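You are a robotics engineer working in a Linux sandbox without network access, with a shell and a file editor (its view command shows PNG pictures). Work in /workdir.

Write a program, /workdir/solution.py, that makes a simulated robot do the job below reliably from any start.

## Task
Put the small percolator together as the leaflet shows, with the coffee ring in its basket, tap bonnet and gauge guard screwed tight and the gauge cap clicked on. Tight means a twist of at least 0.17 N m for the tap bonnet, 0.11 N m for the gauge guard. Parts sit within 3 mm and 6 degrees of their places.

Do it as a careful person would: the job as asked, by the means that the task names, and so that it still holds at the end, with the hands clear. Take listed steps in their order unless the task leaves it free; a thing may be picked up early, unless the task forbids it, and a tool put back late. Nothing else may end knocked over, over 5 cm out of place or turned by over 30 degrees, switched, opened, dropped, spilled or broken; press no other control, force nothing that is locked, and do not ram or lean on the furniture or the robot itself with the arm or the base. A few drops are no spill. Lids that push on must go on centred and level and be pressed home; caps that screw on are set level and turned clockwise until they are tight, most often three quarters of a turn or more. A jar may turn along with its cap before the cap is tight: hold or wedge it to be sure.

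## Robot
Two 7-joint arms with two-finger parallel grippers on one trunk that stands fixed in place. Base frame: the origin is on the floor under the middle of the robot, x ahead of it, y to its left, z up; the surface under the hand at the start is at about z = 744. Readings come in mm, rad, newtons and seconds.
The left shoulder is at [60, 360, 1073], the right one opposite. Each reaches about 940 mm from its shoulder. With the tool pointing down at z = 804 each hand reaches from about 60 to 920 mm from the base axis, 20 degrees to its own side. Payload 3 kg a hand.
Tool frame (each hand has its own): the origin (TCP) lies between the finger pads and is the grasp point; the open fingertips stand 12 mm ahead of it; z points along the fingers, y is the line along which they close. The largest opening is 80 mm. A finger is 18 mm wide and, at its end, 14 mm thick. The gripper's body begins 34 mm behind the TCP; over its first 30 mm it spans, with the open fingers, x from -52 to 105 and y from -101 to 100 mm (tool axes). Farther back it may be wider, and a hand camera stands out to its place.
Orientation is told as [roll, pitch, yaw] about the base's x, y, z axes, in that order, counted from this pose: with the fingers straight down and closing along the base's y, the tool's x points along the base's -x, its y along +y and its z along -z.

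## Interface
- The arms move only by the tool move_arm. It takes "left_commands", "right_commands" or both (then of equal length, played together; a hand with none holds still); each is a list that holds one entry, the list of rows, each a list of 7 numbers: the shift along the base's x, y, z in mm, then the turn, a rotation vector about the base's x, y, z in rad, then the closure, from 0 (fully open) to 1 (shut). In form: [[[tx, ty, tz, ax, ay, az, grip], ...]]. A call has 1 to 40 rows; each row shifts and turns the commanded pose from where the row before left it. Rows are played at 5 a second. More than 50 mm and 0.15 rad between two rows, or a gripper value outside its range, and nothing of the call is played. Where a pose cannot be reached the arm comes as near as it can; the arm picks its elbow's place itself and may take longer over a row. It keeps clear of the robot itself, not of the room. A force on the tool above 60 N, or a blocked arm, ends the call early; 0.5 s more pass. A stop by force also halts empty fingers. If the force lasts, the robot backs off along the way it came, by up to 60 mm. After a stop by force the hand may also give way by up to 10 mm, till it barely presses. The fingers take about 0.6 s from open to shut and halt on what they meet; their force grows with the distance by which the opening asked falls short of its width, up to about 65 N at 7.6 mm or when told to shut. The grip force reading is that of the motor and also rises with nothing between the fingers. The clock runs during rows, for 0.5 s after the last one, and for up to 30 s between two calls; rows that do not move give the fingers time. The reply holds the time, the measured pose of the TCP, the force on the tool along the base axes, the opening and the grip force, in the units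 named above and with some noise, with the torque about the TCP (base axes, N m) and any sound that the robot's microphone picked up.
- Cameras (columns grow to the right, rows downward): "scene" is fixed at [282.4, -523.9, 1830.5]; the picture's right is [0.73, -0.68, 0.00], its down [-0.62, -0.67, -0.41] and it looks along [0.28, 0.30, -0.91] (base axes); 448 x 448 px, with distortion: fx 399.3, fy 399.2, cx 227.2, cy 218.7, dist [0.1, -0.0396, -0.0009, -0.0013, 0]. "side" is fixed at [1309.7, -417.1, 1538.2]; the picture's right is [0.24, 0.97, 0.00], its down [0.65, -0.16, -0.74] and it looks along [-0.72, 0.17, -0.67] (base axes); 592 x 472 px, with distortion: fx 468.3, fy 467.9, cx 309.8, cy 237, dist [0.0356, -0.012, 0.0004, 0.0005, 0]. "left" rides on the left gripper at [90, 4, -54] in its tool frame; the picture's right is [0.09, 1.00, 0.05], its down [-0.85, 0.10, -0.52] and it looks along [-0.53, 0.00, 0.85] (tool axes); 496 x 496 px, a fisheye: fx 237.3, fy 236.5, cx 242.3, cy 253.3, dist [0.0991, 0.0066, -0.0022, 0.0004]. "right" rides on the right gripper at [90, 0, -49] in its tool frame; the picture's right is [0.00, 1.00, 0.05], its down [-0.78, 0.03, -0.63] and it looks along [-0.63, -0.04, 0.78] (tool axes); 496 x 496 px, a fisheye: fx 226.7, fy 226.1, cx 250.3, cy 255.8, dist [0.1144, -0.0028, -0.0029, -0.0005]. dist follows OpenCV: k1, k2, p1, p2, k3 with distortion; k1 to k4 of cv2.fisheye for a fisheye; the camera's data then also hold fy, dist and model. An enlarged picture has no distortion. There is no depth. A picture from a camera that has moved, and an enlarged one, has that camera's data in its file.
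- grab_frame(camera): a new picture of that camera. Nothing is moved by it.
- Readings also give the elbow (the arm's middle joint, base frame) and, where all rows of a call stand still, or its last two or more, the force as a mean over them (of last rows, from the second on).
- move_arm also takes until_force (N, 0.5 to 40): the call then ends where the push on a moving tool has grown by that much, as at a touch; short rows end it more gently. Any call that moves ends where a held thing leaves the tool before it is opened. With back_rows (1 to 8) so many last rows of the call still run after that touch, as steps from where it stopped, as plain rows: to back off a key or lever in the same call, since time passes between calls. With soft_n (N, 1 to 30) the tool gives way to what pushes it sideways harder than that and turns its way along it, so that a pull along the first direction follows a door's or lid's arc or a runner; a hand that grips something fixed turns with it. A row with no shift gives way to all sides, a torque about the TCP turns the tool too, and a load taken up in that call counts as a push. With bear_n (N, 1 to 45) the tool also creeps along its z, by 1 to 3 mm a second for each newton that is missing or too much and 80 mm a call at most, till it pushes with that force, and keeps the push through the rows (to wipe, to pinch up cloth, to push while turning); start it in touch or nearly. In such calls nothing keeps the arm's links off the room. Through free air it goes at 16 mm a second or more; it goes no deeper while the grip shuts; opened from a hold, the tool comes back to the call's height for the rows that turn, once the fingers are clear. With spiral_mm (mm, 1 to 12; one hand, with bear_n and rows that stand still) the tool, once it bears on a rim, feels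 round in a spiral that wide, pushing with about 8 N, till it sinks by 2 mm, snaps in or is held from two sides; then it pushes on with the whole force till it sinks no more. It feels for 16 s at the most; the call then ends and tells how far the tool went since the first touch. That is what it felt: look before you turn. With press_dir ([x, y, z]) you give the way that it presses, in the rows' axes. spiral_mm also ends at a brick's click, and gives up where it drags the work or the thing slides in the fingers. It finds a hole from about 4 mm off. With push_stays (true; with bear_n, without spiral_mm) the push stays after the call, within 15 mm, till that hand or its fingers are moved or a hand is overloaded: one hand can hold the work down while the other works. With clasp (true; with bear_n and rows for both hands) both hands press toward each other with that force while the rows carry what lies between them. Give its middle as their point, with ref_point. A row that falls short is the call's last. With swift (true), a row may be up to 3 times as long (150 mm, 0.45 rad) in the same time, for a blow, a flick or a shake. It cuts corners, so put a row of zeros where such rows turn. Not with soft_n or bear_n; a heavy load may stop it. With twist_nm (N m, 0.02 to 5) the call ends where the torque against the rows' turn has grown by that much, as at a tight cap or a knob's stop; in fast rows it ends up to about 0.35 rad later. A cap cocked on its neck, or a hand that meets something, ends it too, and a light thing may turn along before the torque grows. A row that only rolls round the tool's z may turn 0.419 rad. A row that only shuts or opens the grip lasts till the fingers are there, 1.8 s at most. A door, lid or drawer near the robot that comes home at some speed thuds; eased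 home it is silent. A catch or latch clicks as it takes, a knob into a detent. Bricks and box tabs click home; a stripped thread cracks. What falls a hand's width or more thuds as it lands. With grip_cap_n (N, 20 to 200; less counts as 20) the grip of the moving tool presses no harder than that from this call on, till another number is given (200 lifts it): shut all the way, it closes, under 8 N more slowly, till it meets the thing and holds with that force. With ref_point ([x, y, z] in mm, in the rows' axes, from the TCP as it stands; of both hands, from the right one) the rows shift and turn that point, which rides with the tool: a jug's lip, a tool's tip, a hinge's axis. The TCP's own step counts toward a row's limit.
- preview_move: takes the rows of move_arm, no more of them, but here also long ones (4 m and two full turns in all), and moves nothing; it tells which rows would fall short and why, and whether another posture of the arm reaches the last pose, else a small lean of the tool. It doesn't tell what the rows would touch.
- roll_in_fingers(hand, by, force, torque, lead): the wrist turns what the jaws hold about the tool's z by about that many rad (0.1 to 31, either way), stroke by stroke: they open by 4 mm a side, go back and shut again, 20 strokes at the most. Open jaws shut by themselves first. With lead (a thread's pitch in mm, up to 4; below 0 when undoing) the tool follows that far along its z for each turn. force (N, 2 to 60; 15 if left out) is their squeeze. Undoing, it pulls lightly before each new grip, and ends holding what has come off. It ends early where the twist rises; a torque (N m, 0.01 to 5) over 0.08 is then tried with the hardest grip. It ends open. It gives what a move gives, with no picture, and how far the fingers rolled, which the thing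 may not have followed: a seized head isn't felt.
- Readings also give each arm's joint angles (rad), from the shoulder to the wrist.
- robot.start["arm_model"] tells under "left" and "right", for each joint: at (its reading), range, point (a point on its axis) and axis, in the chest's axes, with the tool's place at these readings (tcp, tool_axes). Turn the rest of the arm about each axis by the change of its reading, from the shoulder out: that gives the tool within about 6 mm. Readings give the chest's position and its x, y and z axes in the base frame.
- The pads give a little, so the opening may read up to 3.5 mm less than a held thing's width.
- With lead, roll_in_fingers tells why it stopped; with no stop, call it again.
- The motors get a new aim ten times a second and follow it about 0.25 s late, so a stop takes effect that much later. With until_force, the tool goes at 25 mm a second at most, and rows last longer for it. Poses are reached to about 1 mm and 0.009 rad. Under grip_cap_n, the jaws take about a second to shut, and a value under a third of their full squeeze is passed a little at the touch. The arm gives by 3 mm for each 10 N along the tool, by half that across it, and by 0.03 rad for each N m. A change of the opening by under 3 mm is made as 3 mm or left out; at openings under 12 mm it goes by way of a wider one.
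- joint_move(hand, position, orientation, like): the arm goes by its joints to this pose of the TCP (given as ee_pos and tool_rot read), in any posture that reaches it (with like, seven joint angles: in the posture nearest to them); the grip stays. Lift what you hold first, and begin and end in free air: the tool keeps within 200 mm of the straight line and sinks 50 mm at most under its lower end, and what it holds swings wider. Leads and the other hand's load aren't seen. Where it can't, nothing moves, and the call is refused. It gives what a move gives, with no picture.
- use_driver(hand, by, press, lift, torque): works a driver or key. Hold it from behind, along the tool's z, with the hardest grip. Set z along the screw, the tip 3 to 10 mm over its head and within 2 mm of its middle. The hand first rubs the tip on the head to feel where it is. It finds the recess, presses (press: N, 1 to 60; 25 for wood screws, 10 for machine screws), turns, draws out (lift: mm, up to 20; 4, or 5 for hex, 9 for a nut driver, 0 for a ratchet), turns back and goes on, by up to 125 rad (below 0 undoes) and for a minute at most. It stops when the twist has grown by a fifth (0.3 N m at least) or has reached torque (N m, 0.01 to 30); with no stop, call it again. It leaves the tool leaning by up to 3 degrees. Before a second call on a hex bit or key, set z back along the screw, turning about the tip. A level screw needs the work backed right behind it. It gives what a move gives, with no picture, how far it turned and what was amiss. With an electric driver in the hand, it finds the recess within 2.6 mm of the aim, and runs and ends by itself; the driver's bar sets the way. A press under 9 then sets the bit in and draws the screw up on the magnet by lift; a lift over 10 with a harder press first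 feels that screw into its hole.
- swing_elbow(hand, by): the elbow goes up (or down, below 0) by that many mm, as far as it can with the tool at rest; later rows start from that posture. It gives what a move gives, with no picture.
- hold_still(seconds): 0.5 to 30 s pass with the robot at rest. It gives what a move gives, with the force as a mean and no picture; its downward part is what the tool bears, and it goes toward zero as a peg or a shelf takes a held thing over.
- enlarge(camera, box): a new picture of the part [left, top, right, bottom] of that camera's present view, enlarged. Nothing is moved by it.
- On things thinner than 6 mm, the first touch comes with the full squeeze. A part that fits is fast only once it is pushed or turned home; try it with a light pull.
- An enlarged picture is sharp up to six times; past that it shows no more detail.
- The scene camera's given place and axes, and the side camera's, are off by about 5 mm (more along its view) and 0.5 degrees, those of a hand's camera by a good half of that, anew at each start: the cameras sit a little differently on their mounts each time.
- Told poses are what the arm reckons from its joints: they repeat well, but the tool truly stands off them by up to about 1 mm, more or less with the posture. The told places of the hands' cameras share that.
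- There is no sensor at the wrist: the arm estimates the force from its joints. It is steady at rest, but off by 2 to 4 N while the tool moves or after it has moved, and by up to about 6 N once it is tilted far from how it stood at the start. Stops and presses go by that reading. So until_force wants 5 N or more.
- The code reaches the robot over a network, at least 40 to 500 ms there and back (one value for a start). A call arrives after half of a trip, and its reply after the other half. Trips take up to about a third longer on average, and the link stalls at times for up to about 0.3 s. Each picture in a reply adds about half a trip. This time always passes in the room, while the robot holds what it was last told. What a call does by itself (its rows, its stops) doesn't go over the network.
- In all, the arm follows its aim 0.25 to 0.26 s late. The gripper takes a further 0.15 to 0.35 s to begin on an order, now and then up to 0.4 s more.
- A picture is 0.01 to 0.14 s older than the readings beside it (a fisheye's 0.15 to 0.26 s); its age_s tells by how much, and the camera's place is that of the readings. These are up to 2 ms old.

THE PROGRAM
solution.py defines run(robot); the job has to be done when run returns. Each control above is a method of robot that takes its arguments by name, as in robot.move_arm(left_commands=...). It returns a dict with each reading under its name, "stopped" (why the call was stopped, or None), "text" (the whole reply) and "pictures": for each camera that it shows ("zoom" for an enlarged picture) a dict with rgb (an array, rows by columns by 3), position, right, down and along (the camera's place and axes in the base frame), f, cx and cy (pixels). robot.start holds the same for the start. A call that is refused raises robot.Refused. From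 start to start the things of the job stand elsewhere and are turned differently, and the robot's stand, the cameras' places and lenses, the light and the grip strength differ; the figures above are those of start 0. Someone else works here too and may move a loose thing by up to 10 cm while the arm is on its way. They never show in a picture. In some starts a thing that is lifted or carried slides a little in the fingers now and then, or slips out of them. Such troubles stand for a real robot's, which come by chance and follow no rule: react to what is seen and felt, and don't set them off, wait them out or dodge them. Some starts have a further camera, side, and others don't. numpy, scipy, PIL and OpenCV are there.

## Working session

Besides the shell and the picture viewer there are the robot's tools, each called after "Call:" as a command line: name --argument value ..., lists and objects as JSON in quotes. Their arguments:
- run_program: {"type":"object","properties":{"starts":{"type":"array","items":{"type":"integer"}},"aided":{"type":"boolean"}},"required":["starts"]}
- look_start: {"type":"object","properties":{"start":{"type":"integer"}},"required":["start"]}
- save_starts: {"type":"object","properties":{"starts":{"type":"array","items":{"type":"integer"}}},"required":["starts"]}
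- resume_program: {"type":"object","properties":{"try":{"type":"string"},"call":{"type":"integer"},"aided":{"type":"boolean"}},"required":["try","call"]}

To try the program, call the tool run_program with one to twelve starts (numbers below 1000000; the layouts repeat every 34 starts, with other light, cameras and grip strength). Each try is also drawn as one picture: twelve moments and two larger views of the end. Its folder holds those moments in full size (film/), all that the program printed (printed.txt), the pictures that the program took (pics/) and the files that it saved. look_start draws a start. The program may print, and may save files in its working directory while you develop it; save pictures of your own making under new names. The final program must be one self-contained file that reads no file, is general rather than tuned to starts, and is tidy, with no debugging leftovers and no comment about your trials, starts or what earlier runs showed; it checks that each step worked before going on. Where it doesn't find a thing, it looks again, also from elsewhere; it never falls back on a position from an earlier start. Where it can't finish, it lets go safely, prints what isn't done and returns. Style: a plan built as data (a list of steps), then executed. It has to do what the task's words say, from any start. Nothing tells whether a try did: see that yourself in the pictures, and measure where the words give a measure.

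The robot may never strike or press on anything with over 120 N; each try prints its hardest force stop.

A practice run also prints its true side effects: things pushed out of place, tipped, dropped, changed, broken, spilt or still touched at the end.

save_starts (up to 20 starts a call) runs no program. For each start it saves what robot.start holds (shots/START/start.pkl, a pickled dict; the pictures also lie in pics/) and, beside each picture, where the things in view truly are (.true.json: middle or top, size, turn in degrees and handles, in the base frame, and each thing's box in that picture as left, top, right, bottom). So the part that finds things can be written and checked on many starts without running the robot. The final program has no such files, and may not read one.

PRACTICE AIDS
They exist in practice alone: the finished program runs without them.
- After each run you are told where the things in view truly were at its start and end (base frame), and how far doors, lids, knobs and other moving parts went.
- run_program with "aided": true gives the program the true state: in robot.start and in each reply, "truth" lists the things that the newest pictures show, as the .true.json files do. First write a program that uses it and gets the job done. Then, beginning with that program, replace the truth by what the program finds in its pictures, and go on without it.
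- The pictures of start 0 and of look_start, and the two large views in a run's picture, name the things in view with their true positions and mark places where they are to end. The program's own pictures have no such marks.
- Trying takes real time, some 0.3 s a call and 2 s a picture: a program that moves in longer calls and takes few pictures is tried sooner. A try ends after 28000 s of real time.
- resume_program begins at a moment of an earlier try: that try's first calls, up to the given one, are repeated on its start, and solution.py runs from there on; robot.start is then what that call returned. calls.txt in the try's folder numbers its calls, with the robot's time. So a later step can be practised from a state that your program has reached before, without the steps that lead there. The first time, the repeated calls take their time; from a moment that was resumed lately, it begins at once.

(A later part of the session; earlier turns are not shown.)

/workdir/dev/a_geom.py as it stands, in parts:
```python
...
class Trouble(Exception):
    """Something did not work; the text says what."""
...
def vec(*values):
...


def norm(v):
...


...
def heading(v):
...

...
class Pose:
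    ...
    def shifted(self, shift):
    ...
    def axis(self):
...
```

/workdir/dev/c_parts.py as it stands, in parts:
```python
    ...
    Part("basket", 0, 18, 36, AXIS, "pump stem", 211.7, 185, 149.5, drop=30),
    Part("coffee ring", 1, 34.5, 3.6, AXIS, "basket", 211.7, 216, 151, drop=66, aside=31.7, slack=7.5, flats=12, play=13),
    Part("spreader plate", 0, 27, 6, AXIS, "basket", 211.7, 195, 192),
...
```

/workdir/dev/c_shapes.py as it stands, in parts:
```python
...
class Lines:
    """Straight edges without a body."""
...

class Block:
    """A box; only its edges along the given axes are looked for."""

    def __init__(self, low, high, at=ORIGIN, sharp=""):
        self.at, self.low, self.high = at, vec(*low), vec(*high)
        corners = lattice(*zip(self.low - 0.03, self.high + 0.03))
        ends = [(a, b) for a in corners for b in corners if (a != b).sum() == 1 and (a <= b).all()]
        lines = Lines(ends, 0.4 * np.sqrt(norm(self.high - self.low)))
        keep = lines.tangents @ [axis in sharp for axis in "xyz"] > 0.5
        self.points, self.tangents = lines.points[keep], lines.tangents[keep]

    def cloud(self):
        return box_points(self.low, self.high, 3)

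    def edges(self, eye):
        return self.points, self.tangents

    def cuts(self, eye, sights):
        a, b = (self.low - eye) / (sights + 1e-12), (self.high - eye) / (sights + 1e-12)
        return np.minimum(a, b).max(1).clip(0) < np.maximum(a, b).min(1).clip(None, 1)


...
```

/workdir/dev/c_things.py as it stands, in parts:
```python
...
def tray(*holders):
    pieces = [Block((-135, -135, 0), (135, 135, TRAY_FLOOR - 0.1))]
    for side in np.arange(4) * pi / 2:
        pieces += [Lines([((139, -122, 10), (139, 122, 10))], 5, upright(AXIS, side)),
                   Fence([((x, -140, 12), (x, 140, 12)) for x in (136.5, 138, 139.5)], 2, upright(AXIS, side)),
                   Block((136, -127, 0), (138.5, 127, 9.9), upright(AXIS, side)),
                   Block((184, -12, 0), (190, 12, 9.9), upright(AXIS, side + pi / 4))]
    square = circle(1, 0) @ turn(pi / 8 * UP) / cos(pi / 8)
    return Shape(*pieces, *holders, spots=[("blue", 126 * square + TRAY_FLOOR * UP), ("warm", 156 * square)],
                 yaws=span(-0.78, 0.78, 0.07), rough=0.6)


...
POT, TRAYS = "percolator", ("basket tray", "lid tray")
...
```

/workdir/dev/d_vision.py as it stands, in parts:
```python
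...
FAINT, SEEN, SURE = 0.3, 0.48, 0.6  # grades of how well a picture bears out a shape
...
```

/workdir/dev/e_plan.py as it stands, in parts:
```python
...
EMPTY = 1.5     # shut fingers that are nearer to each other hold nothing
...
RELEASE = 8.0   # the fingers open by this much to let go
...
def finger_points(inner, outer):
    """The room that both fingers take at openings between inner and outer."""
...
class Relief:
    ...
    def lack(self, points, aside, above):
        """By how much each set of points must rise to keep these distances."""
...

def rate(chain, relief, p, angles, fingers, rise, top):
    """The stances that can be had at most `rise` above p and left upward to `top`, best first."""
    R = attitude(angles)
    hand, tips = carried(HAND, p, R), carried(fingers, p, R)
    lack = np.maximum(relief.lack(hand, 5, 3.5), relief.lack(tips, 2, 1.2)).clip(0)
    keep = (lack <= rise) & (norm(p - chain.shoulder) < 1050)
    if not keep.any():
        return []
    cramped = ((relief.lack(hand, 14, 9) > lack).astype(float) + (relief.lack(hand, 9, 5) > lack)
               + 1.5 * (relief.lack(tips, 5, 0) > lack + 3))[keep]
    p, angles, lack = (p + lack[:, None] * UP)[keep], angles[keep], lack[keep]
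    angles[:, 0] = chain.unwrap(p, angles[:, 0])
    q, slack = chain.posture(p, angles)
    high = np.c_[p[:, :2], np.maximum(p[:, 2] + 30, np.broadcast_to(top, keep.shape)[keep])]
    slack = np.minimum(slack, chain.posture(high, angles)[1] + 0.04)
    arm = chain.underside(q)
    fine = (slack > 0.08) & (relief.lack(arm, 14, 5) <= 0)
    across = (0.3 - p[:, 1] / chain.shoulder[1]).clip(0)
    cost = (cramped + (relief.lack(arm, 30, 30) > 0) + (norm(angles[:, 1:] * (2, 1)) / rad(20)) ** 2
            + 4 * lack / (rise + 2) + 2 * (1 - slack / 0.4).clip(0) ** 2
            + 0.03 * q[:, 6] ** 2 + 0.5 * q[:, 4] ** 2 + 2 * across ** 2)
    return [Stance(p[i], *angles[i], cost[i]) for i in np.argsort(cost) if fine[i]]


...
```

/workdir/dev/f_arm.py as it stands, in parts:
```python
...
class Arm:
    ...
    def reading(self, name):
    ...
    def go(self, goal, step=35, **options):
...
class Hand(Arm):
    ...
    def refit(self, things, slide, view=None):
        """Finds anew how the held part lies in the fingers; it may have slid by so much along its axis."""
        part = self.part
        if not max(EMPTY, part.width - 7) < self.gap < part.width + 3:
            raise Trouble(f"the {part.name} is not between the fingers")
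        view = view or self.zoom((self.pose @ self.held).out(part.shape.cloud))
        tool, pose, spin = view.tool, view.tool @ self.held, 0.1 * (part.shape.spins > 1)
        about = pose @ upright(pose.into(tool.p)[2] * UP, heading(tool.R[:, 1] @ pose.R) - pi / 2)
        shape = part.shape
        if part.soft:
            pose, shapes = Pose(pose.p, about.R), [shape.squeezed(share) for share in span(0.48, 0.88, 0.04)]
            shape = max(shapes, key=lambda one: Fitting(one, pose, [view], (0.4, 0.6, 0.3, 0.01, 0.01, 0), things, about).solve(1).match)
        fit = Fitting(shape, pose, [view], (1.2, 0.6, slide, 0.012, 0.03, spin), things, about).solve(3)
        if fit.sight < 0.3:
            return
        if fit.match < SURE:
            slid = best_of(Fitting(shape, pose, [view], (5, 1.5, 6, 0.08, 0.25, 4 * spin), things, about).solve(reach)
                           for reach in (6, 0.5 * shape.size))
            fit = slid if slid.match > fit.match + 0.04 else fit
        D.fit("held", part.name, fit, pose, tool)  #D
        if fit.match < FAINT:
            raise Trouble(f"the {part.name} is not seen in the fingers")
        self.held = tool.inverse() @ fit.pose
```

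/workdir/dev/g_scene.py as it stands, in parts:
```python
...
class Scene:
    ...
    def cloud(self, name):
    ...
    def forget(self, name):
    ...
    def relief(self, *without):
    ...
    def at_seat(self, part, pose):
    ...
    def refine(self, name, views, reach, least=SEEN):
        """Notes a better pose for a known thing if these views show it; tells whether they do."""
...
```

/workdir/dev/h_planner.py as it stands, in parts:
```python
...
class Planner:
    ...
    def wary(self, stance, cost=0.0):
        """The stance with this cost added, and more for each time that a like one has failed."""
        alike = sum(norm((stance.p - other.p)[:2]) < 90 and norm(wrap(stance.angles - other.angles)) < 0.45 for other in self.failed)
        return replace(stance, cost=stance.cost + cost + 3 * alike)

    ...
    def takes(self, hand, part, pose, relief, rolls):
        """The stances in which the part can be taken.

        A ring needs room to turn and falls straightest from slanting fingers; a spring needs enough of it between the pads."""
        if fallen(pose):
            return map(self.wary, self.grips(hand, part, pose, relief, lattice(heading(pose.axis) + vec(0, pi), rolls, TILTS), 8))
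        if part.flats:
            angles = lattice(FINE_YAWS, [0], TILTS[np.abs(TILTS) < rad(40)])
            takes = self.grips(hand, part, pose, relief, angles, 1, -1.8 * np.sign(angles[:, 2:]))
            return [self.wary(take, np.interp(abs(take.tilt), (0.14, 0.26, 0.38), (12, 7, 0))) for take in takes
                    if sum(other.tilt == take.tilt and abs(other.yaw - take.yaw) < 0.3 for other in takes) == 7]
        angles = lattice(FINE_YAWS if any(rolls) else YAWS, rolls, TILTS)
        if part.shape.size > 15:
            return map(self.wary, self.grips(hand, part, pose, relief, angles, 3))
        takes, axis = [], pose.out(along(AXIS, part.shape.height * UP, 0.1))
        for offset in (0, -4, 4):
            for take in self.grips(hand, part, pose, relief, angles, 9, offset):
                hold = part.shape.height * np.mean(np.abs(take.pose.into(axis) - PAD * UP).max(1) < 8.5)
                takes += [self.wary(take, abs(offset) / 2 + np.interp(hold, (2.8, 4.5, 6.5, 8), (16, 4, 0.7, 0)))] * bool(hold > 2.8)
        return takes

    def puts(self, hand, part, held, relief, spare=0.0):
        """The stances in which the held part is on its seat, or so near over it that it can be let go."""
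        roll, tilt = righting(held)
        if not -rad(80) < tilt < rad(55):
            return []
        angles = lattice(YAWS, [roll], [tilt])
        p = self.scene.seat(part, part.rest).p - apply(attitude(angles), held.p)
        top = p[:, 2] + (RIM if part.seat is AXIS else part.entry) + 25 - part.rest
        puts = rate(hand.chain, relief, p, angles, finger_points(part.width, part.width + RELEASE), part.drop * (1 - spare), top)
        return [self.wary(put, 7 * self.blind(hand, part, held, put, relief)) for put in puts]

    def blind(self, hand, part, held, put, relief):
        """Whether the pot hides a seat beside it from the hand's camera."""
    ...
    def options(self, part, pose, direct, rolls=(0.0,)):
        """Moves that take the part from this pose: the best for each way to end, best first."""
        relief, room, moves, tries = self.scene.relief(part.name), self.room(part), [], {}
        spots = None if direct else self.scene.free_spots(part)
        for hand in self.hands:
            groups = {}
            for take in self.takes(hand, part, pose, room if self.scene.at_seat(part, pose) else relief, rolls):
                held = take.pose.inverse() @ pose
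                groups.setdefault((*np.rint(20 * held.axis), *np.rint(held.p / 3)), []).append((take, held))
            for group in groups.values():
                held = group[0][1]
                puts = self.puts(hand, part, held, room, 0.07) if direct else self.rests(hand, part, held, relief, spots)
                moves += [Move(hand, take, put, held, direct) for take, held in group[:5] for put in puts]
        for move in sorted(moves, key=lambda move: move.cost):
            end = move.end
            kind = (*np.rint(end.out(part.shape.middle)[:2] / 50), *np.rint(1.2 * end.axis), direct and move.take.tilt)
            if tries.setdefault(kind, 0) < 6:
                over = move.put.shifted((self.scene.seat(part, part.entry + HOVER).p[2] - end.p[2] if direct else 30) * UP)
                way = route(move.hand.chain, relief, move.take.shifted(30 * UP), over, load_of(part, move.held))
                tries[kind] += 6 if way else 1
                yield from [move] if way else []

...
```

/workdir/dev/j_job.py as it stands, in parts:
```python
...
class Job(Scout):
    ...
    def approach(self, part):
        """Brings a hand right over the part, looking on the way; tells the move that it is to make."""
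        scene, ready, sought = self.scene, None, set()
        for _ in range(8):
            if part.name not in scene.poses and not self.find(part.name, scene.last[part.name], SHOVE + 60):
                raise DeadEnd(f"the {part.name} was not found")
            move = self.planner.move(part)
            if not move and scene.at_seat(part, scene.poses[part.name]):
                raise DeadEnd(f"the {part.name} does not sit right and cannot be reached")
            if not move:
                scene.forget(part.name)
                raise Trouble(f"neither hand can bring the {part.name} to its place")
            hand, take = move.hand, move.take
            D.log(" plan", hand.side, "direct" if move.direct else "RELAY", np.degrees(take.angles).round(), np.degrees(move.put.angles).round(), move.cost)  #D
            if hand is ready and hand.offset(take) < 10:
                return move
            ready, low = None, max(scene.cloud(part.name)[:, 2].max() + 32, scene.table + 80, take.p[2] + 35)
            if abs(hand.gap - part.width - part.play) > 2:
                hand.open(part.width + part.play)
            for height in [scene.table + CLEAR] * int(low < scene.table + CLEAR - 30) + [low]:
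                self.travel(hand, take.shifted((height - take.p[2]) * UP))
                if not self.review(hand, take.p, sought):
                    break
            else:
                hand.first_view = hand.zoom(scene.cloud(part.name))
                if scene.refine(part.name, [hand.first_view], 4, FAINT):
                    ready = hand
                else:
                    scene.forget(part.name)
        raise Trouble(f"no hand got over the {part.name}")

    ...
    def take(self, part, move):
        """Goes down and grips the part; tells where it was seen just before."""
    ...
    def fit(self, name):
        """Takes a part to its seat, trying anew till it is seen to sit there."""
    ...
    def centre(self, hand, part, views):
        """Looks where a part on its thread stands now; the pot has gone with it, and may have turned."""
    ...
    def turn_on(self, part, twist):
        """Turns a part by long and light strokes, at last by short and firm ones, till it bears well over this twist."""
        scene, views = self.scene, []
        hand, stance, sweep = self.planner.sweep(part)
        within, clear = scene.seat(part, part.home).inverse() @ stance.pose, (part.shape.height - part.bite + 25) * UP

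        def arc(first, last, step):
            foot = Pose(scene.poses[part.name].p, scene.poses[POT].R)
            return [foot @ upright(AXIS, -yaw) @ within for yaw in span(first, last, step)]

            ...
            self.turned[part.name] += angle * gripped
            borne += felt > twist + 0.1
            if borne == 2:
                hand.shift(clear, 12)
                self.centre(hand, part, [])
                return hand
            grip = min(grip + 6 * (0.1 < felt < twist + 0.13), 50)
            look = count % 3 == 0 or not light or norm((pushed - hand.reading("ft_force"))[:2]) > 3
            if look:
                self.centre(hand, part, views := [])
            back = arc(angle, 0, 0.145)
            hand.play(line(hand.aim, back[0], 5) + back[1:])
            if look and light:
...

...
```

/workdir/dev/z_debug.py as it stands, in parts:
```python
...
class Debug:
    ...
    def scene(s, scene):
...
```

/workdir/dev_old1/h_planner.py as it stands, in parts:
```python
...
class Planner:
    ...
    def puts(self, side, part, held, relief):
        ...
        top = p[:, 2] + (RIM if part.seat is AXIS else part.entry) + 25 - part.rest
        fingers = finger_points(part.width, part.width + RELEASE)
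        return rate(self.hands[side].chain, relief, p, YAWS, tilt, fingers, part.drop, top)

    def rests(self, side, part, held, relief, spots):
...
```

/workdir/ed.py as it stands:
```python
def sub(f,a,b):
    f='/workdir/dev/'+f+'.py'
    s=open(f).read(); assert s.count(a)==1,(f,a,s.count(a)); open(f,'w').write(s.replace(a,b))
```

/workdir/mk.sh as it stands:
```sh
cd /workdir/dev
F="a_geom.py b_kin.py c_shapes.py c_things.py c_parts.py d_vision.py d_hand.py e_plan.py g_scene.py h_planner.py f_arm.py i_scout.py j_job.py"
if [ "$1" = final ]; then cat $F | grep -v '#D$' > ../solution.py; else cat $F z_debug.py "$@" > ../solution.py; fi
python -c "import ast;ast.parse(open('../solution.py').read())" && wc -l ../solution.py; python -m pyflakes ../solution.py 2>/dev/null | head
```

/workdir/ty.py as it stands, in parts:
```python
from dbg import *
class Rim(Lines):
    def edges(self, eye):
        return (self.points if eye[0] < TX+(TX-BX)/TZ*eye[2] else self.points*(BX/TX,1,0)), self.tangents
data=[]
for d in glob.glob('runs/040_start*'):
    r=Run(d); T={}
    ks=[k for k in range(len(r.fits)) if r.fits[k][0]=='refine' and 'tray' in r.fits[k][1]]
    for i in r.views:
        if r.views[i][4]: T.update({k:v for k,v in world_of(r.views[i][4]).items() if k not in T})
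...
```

```bash
cd /workdir && python3 - <<'EOF'
from ed import sub
# ring
sub('h_planner','''A ring needs room to turn and falls straightest from slanting fingers; a spring needs enough of it between the pads."""''',
'''A ring needs room to turn, and falls straightest from fingers that slant so that the camera sees it from above.
        A spring needs enough of it between the pads."""''')
sub('h_planner','''np.interp(abs(take.tilt), (0.14, 0.26, 0.38), (12, 7, 0))''','''np.interp(take.tilt, (-0.38, -0.26, -0.14, 0.14, 0.38), (0, 9, 14, 14, 10))''')
sub('c_parts','slack=7.5','slack=9.5')
# tray
sub('c_shapes','''class Block:''','''class Rim(Lines):
    """The top of a low wall that faces along x; from outside, its foot shows instead."""

    def edges(self, eye):
        return self.points - vec(1, 0, self.points[0, 2]) * (eye[0] - 0.1 * eye[2] > self.points[0, 0]), self.tangents


class Block:''')
sub('c_things','''Lines([((139, -122, 10), (139, 122, 10))], 5,''','''Rim([((139, -122, 9.3), (139, 122, 9.3))], 5,''')
# stickiness
sub('j_job','''        for _ in range(8):
            if part.name not in''','''        for attempt in range(8):
            if part.name not in''')
sub('j_job','''            ready, low = None, max(''','''            ready, planned = None, scene.cloud(part.name).mean(0)
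            low = max(''')
sub('j_job','''                if scene.refine(part.name, [hand.first_view], 4, FAINT):
                    ready = hand
                else:
                    scene.forget(part.name)
''','''                if not scene.refine(part.name, [hand.first_view], 4, FAINT):
                    scene.forget(part.name)
                    continue
                ready, shift = hand, scene.cloud(part.name).mean(0) - planned
                if attempt > 1 and norm(shift) < 2:
                    return replace(move, take=take.shifted(shift))
''')
# leniency
sub('e_plan','def rate(chain, relief, p, angles, fingers, rise, top):','def rate(chain, relief, p, angles, fingers, rise, top, margin=5):')
sub('e_plan','relief.lack(hand, 5, 3.5)','relief.lack(hand, margin, 3.5)')
sub('e_plan','''(relief.lack(hand, 9, 5) > lack)
               + 1.5''','''(relief.lack(hand, 9, 5) > lack)
               + 4 * (relief.lack(hand, 5, 3) > lack) + 1.5''')
sub('e_plan','fine = (slack > 0.08) & (relief.lack(arm, 14, 5) <= 0)','fine = (slack > 0.016 * margin) & (relief.lack(arm, 2 * margin + 4, margin) <= 0)')
sub('h_planner','''def puts(self, hand, part, held, relief, spare=0.0):
        """The stances in which the held part is on its seat, or so near over it that it can be let go."""''','''def puts(self, hand, part, held, relief, spare=False):
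        """The stances in which the held part is on its seat, or so near over it that it can be let go.

        A plan keeps some room to spare, since the part will not lie in the fingers quite as planned."""''')
sub('h_planner','''        puts = rate(hand.chain, relief, p, angles, finger_points(part.width, part.width + RELEASE), part.drop * (1 - spare), top)
        return [self.wary(put, 7 * self.blind(hand, part, held, put, relief)) for put in puts]''','''        fingers = finger_points(part.width, part.width + RELEASE)
        puts = rate(hand.chain, relief, p, angles, fingers, part.drop * (1 - 0.07 * spare), top, 4 + spare)
        return [self.wary(put, 7 * self.blind(hand, part, held, put, relief) + 2 / len(puts)) for put in puts]''')
sub('h_planner','self.puts(hand, part, held, room, 0.07)','self.puts(hand, part, held, room, True)')
sub('h_planner','+ 3 * alike','+ 5 * alike')
# pot turning along
sub('j_job','''            borne += felt > twist + 0.1
            if borne == 2:
                hand.shift(clear, 12)
                self.centre(hand, part, [])
                return hand
            grip = min(grip + 6 * (0.1 < felt < twist + 0.13), 50)
            look = count % 3 == 0 or not light or norm((pushed - hand.reading("ft_force"))[:2]) > 3
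            if look:
                self.centre(hand, part, views := [])
''','''            pot, look = scene.poses[POT], count % 3 == 0 or not light or norm((pushed - hand.reading("ft_force"))[:2]) > 3
            if look:
                self.centre(hand, part, views := [])
            dragged = heading(pot.R[:, 0] @ scene.poses[POT].R) > rad(3.5)
            borne += int(felt > twist + 0.1) + int(dragged and felt > twist)
            if borne >= 2 and not light:
                hand.shift(clear, 12)
                self.centre(hand, part, [])
                return hand
            grip = min(grip + 6 * (0.1 < felt < twist + 0.13), 50)
''')
sub('j_job','''at last by short and firm ones, till it bears well over this twist."""''','''at last by short and firm ones.

        It is tight once it has twice borne well over this twist, or has borne that and dragged the pot round."""''')
sub('f_arm','slid.match > fit.match + 0.04','slid.match > max(fit.match + 0.06, 0.42)')
EOF
sh mk.sh; export OMP_NUM_THREADS=1 OPENBLAS_NUM_THREADS=1; (python3 t7.py 0 6 7 22 > o1.txt &  python3 t7.py 31 32 28 4 > o2.txt; wait; cat o1.txt o2.txt)
```

```text
2143 ../solution.py
0 stem r0/0.1 spri r8/5.9/46 bask r8/2.0 ring r-22/7.7/56 plat r0/0.4 lid r0/0.1 cup l22/5.4 spri r22/7.3/6 bonn l22/5.4 [l28 80] guar r0/0.4 [r14 80] tube r0/0.1 cap r0/0.2 11s
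6 stem l0/0.9 spri l0/5.9/44 bask l0/1.9 ring l-22/10.5/56 plat l0/1.3 lid r0/0.1 cup l22/4.5 spri l28/10.9 bonn l28>-64/17.2 [l28 80] guar r0/0.4 [r14 75] tube r0/0.3 cap r-15/2.3 19s
7 stem r0/0.1 spri r-22/27.2/45 bask r0/1.5 ring r-29/9.3/58 plat r0/0.1 lid r0/0.1 cup l0/0.7 RELAY r22/4.2 spri r22/8.1/6 bonn r-8>3/0.5 RELAY r-48>43/11.3 [r28 80] guar r0/0.4 [r14 80] tube r0/0.2 cap r0/0.2 30s
22 stem r15/2.5 spri l0/1.9 RELAY r8/5.7/46 bask l0/0.7 RELAY r8/1.5 ring r-22/6.6/56 plat r8/1.2 lid r8/0.5 cup l22/4.5 spri l22/6.6/6 bonn l22/4.6 [r28 80] guar r0/0.4 [r14 80] tube r0/0.1 cap r0/0.2 31s
31 stem r0/0.1 spri r0/8.4/38 bask r8/1.9 ring r-36/11.6/58 plat r0/0.1 lid r0/0.1 cup r22/5.8 spri r22/6.6/6 bonn r22/5.0 [r22 70] guar r0/0.3 [r14 75] tube r0/0.1 cap r0/0.2 11s
32 stem l15/1.9 spri l0/6.9/40 bask l0/1.6 ring r-22/8.3/56 plat l0/0.6 lid r0/0.1 cup l22/4.8 spri l22/18.2 bonn l22/5.0 [r22 75] guar r0/0.3 [r14 80] tube r0/0.1 cap r0/2.6 22s
28 stem l8/1.1 spri l-8/6.3/46 bask l0/1.8 ring r-22/6.4/56 plat l0/0.7 lid r0/0.1 cup l22/4.3 spri l22/6.3/6 bonn l22/4.3 [l28 80] guar r0/0.3 [r14 80] tube r0/0.1 cap r0/0.2 12s
4 stem r0/0.7 spri r-8/7.0/46 bask r15/4.8 ring r-22/6.4/56 plat r0/0.7 lid r0/0.1 cup l0/0.0 RELAY r22/4.7 spri l0/0.1 RELAY r22/6.4/6 bonn l8>-3/0.3 RELAY r-48>43/13.2 [r22 55] guar r0/0.4 [r14 85] tube r0/0.2 cap r0/0.2 44s
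```

```bash
cd /workdir && python3 - <<'EOF'
from ed import sub
sub('f_arm','''    def refit(self, things, slide, view=None):
        """Finds anew how the held part lies in the fingers; it may have slid by so much along its axis."""
        part = self.part
        if not max(EMPTY, part.width - 7) < self.gap < part.width + 3:
            raise Trouble(f"the {part.name} is not between the fingers")
''','''    def feel(self):
        if not max(EMPTY, self.part.width - 7) < self.gap < self.part.width + 3:
            raise Trouble(f"the {self.part.name} is not between the fingers")

    def refit(self, things, slide, view=None):
        """Finds anew how the held part lies in the fingers; it may have slid by so much along its axis."""
        self.feel()
        part = self.part
''')
sub('j_job','''            hand.refit(things, 0.5)
''','''            hand.feel() if scene.at_seat(part, pose) else hand.refit(things, 0.5)
''')
EOF
sh mk.sh
```

```text
2146 ../solution.py
```

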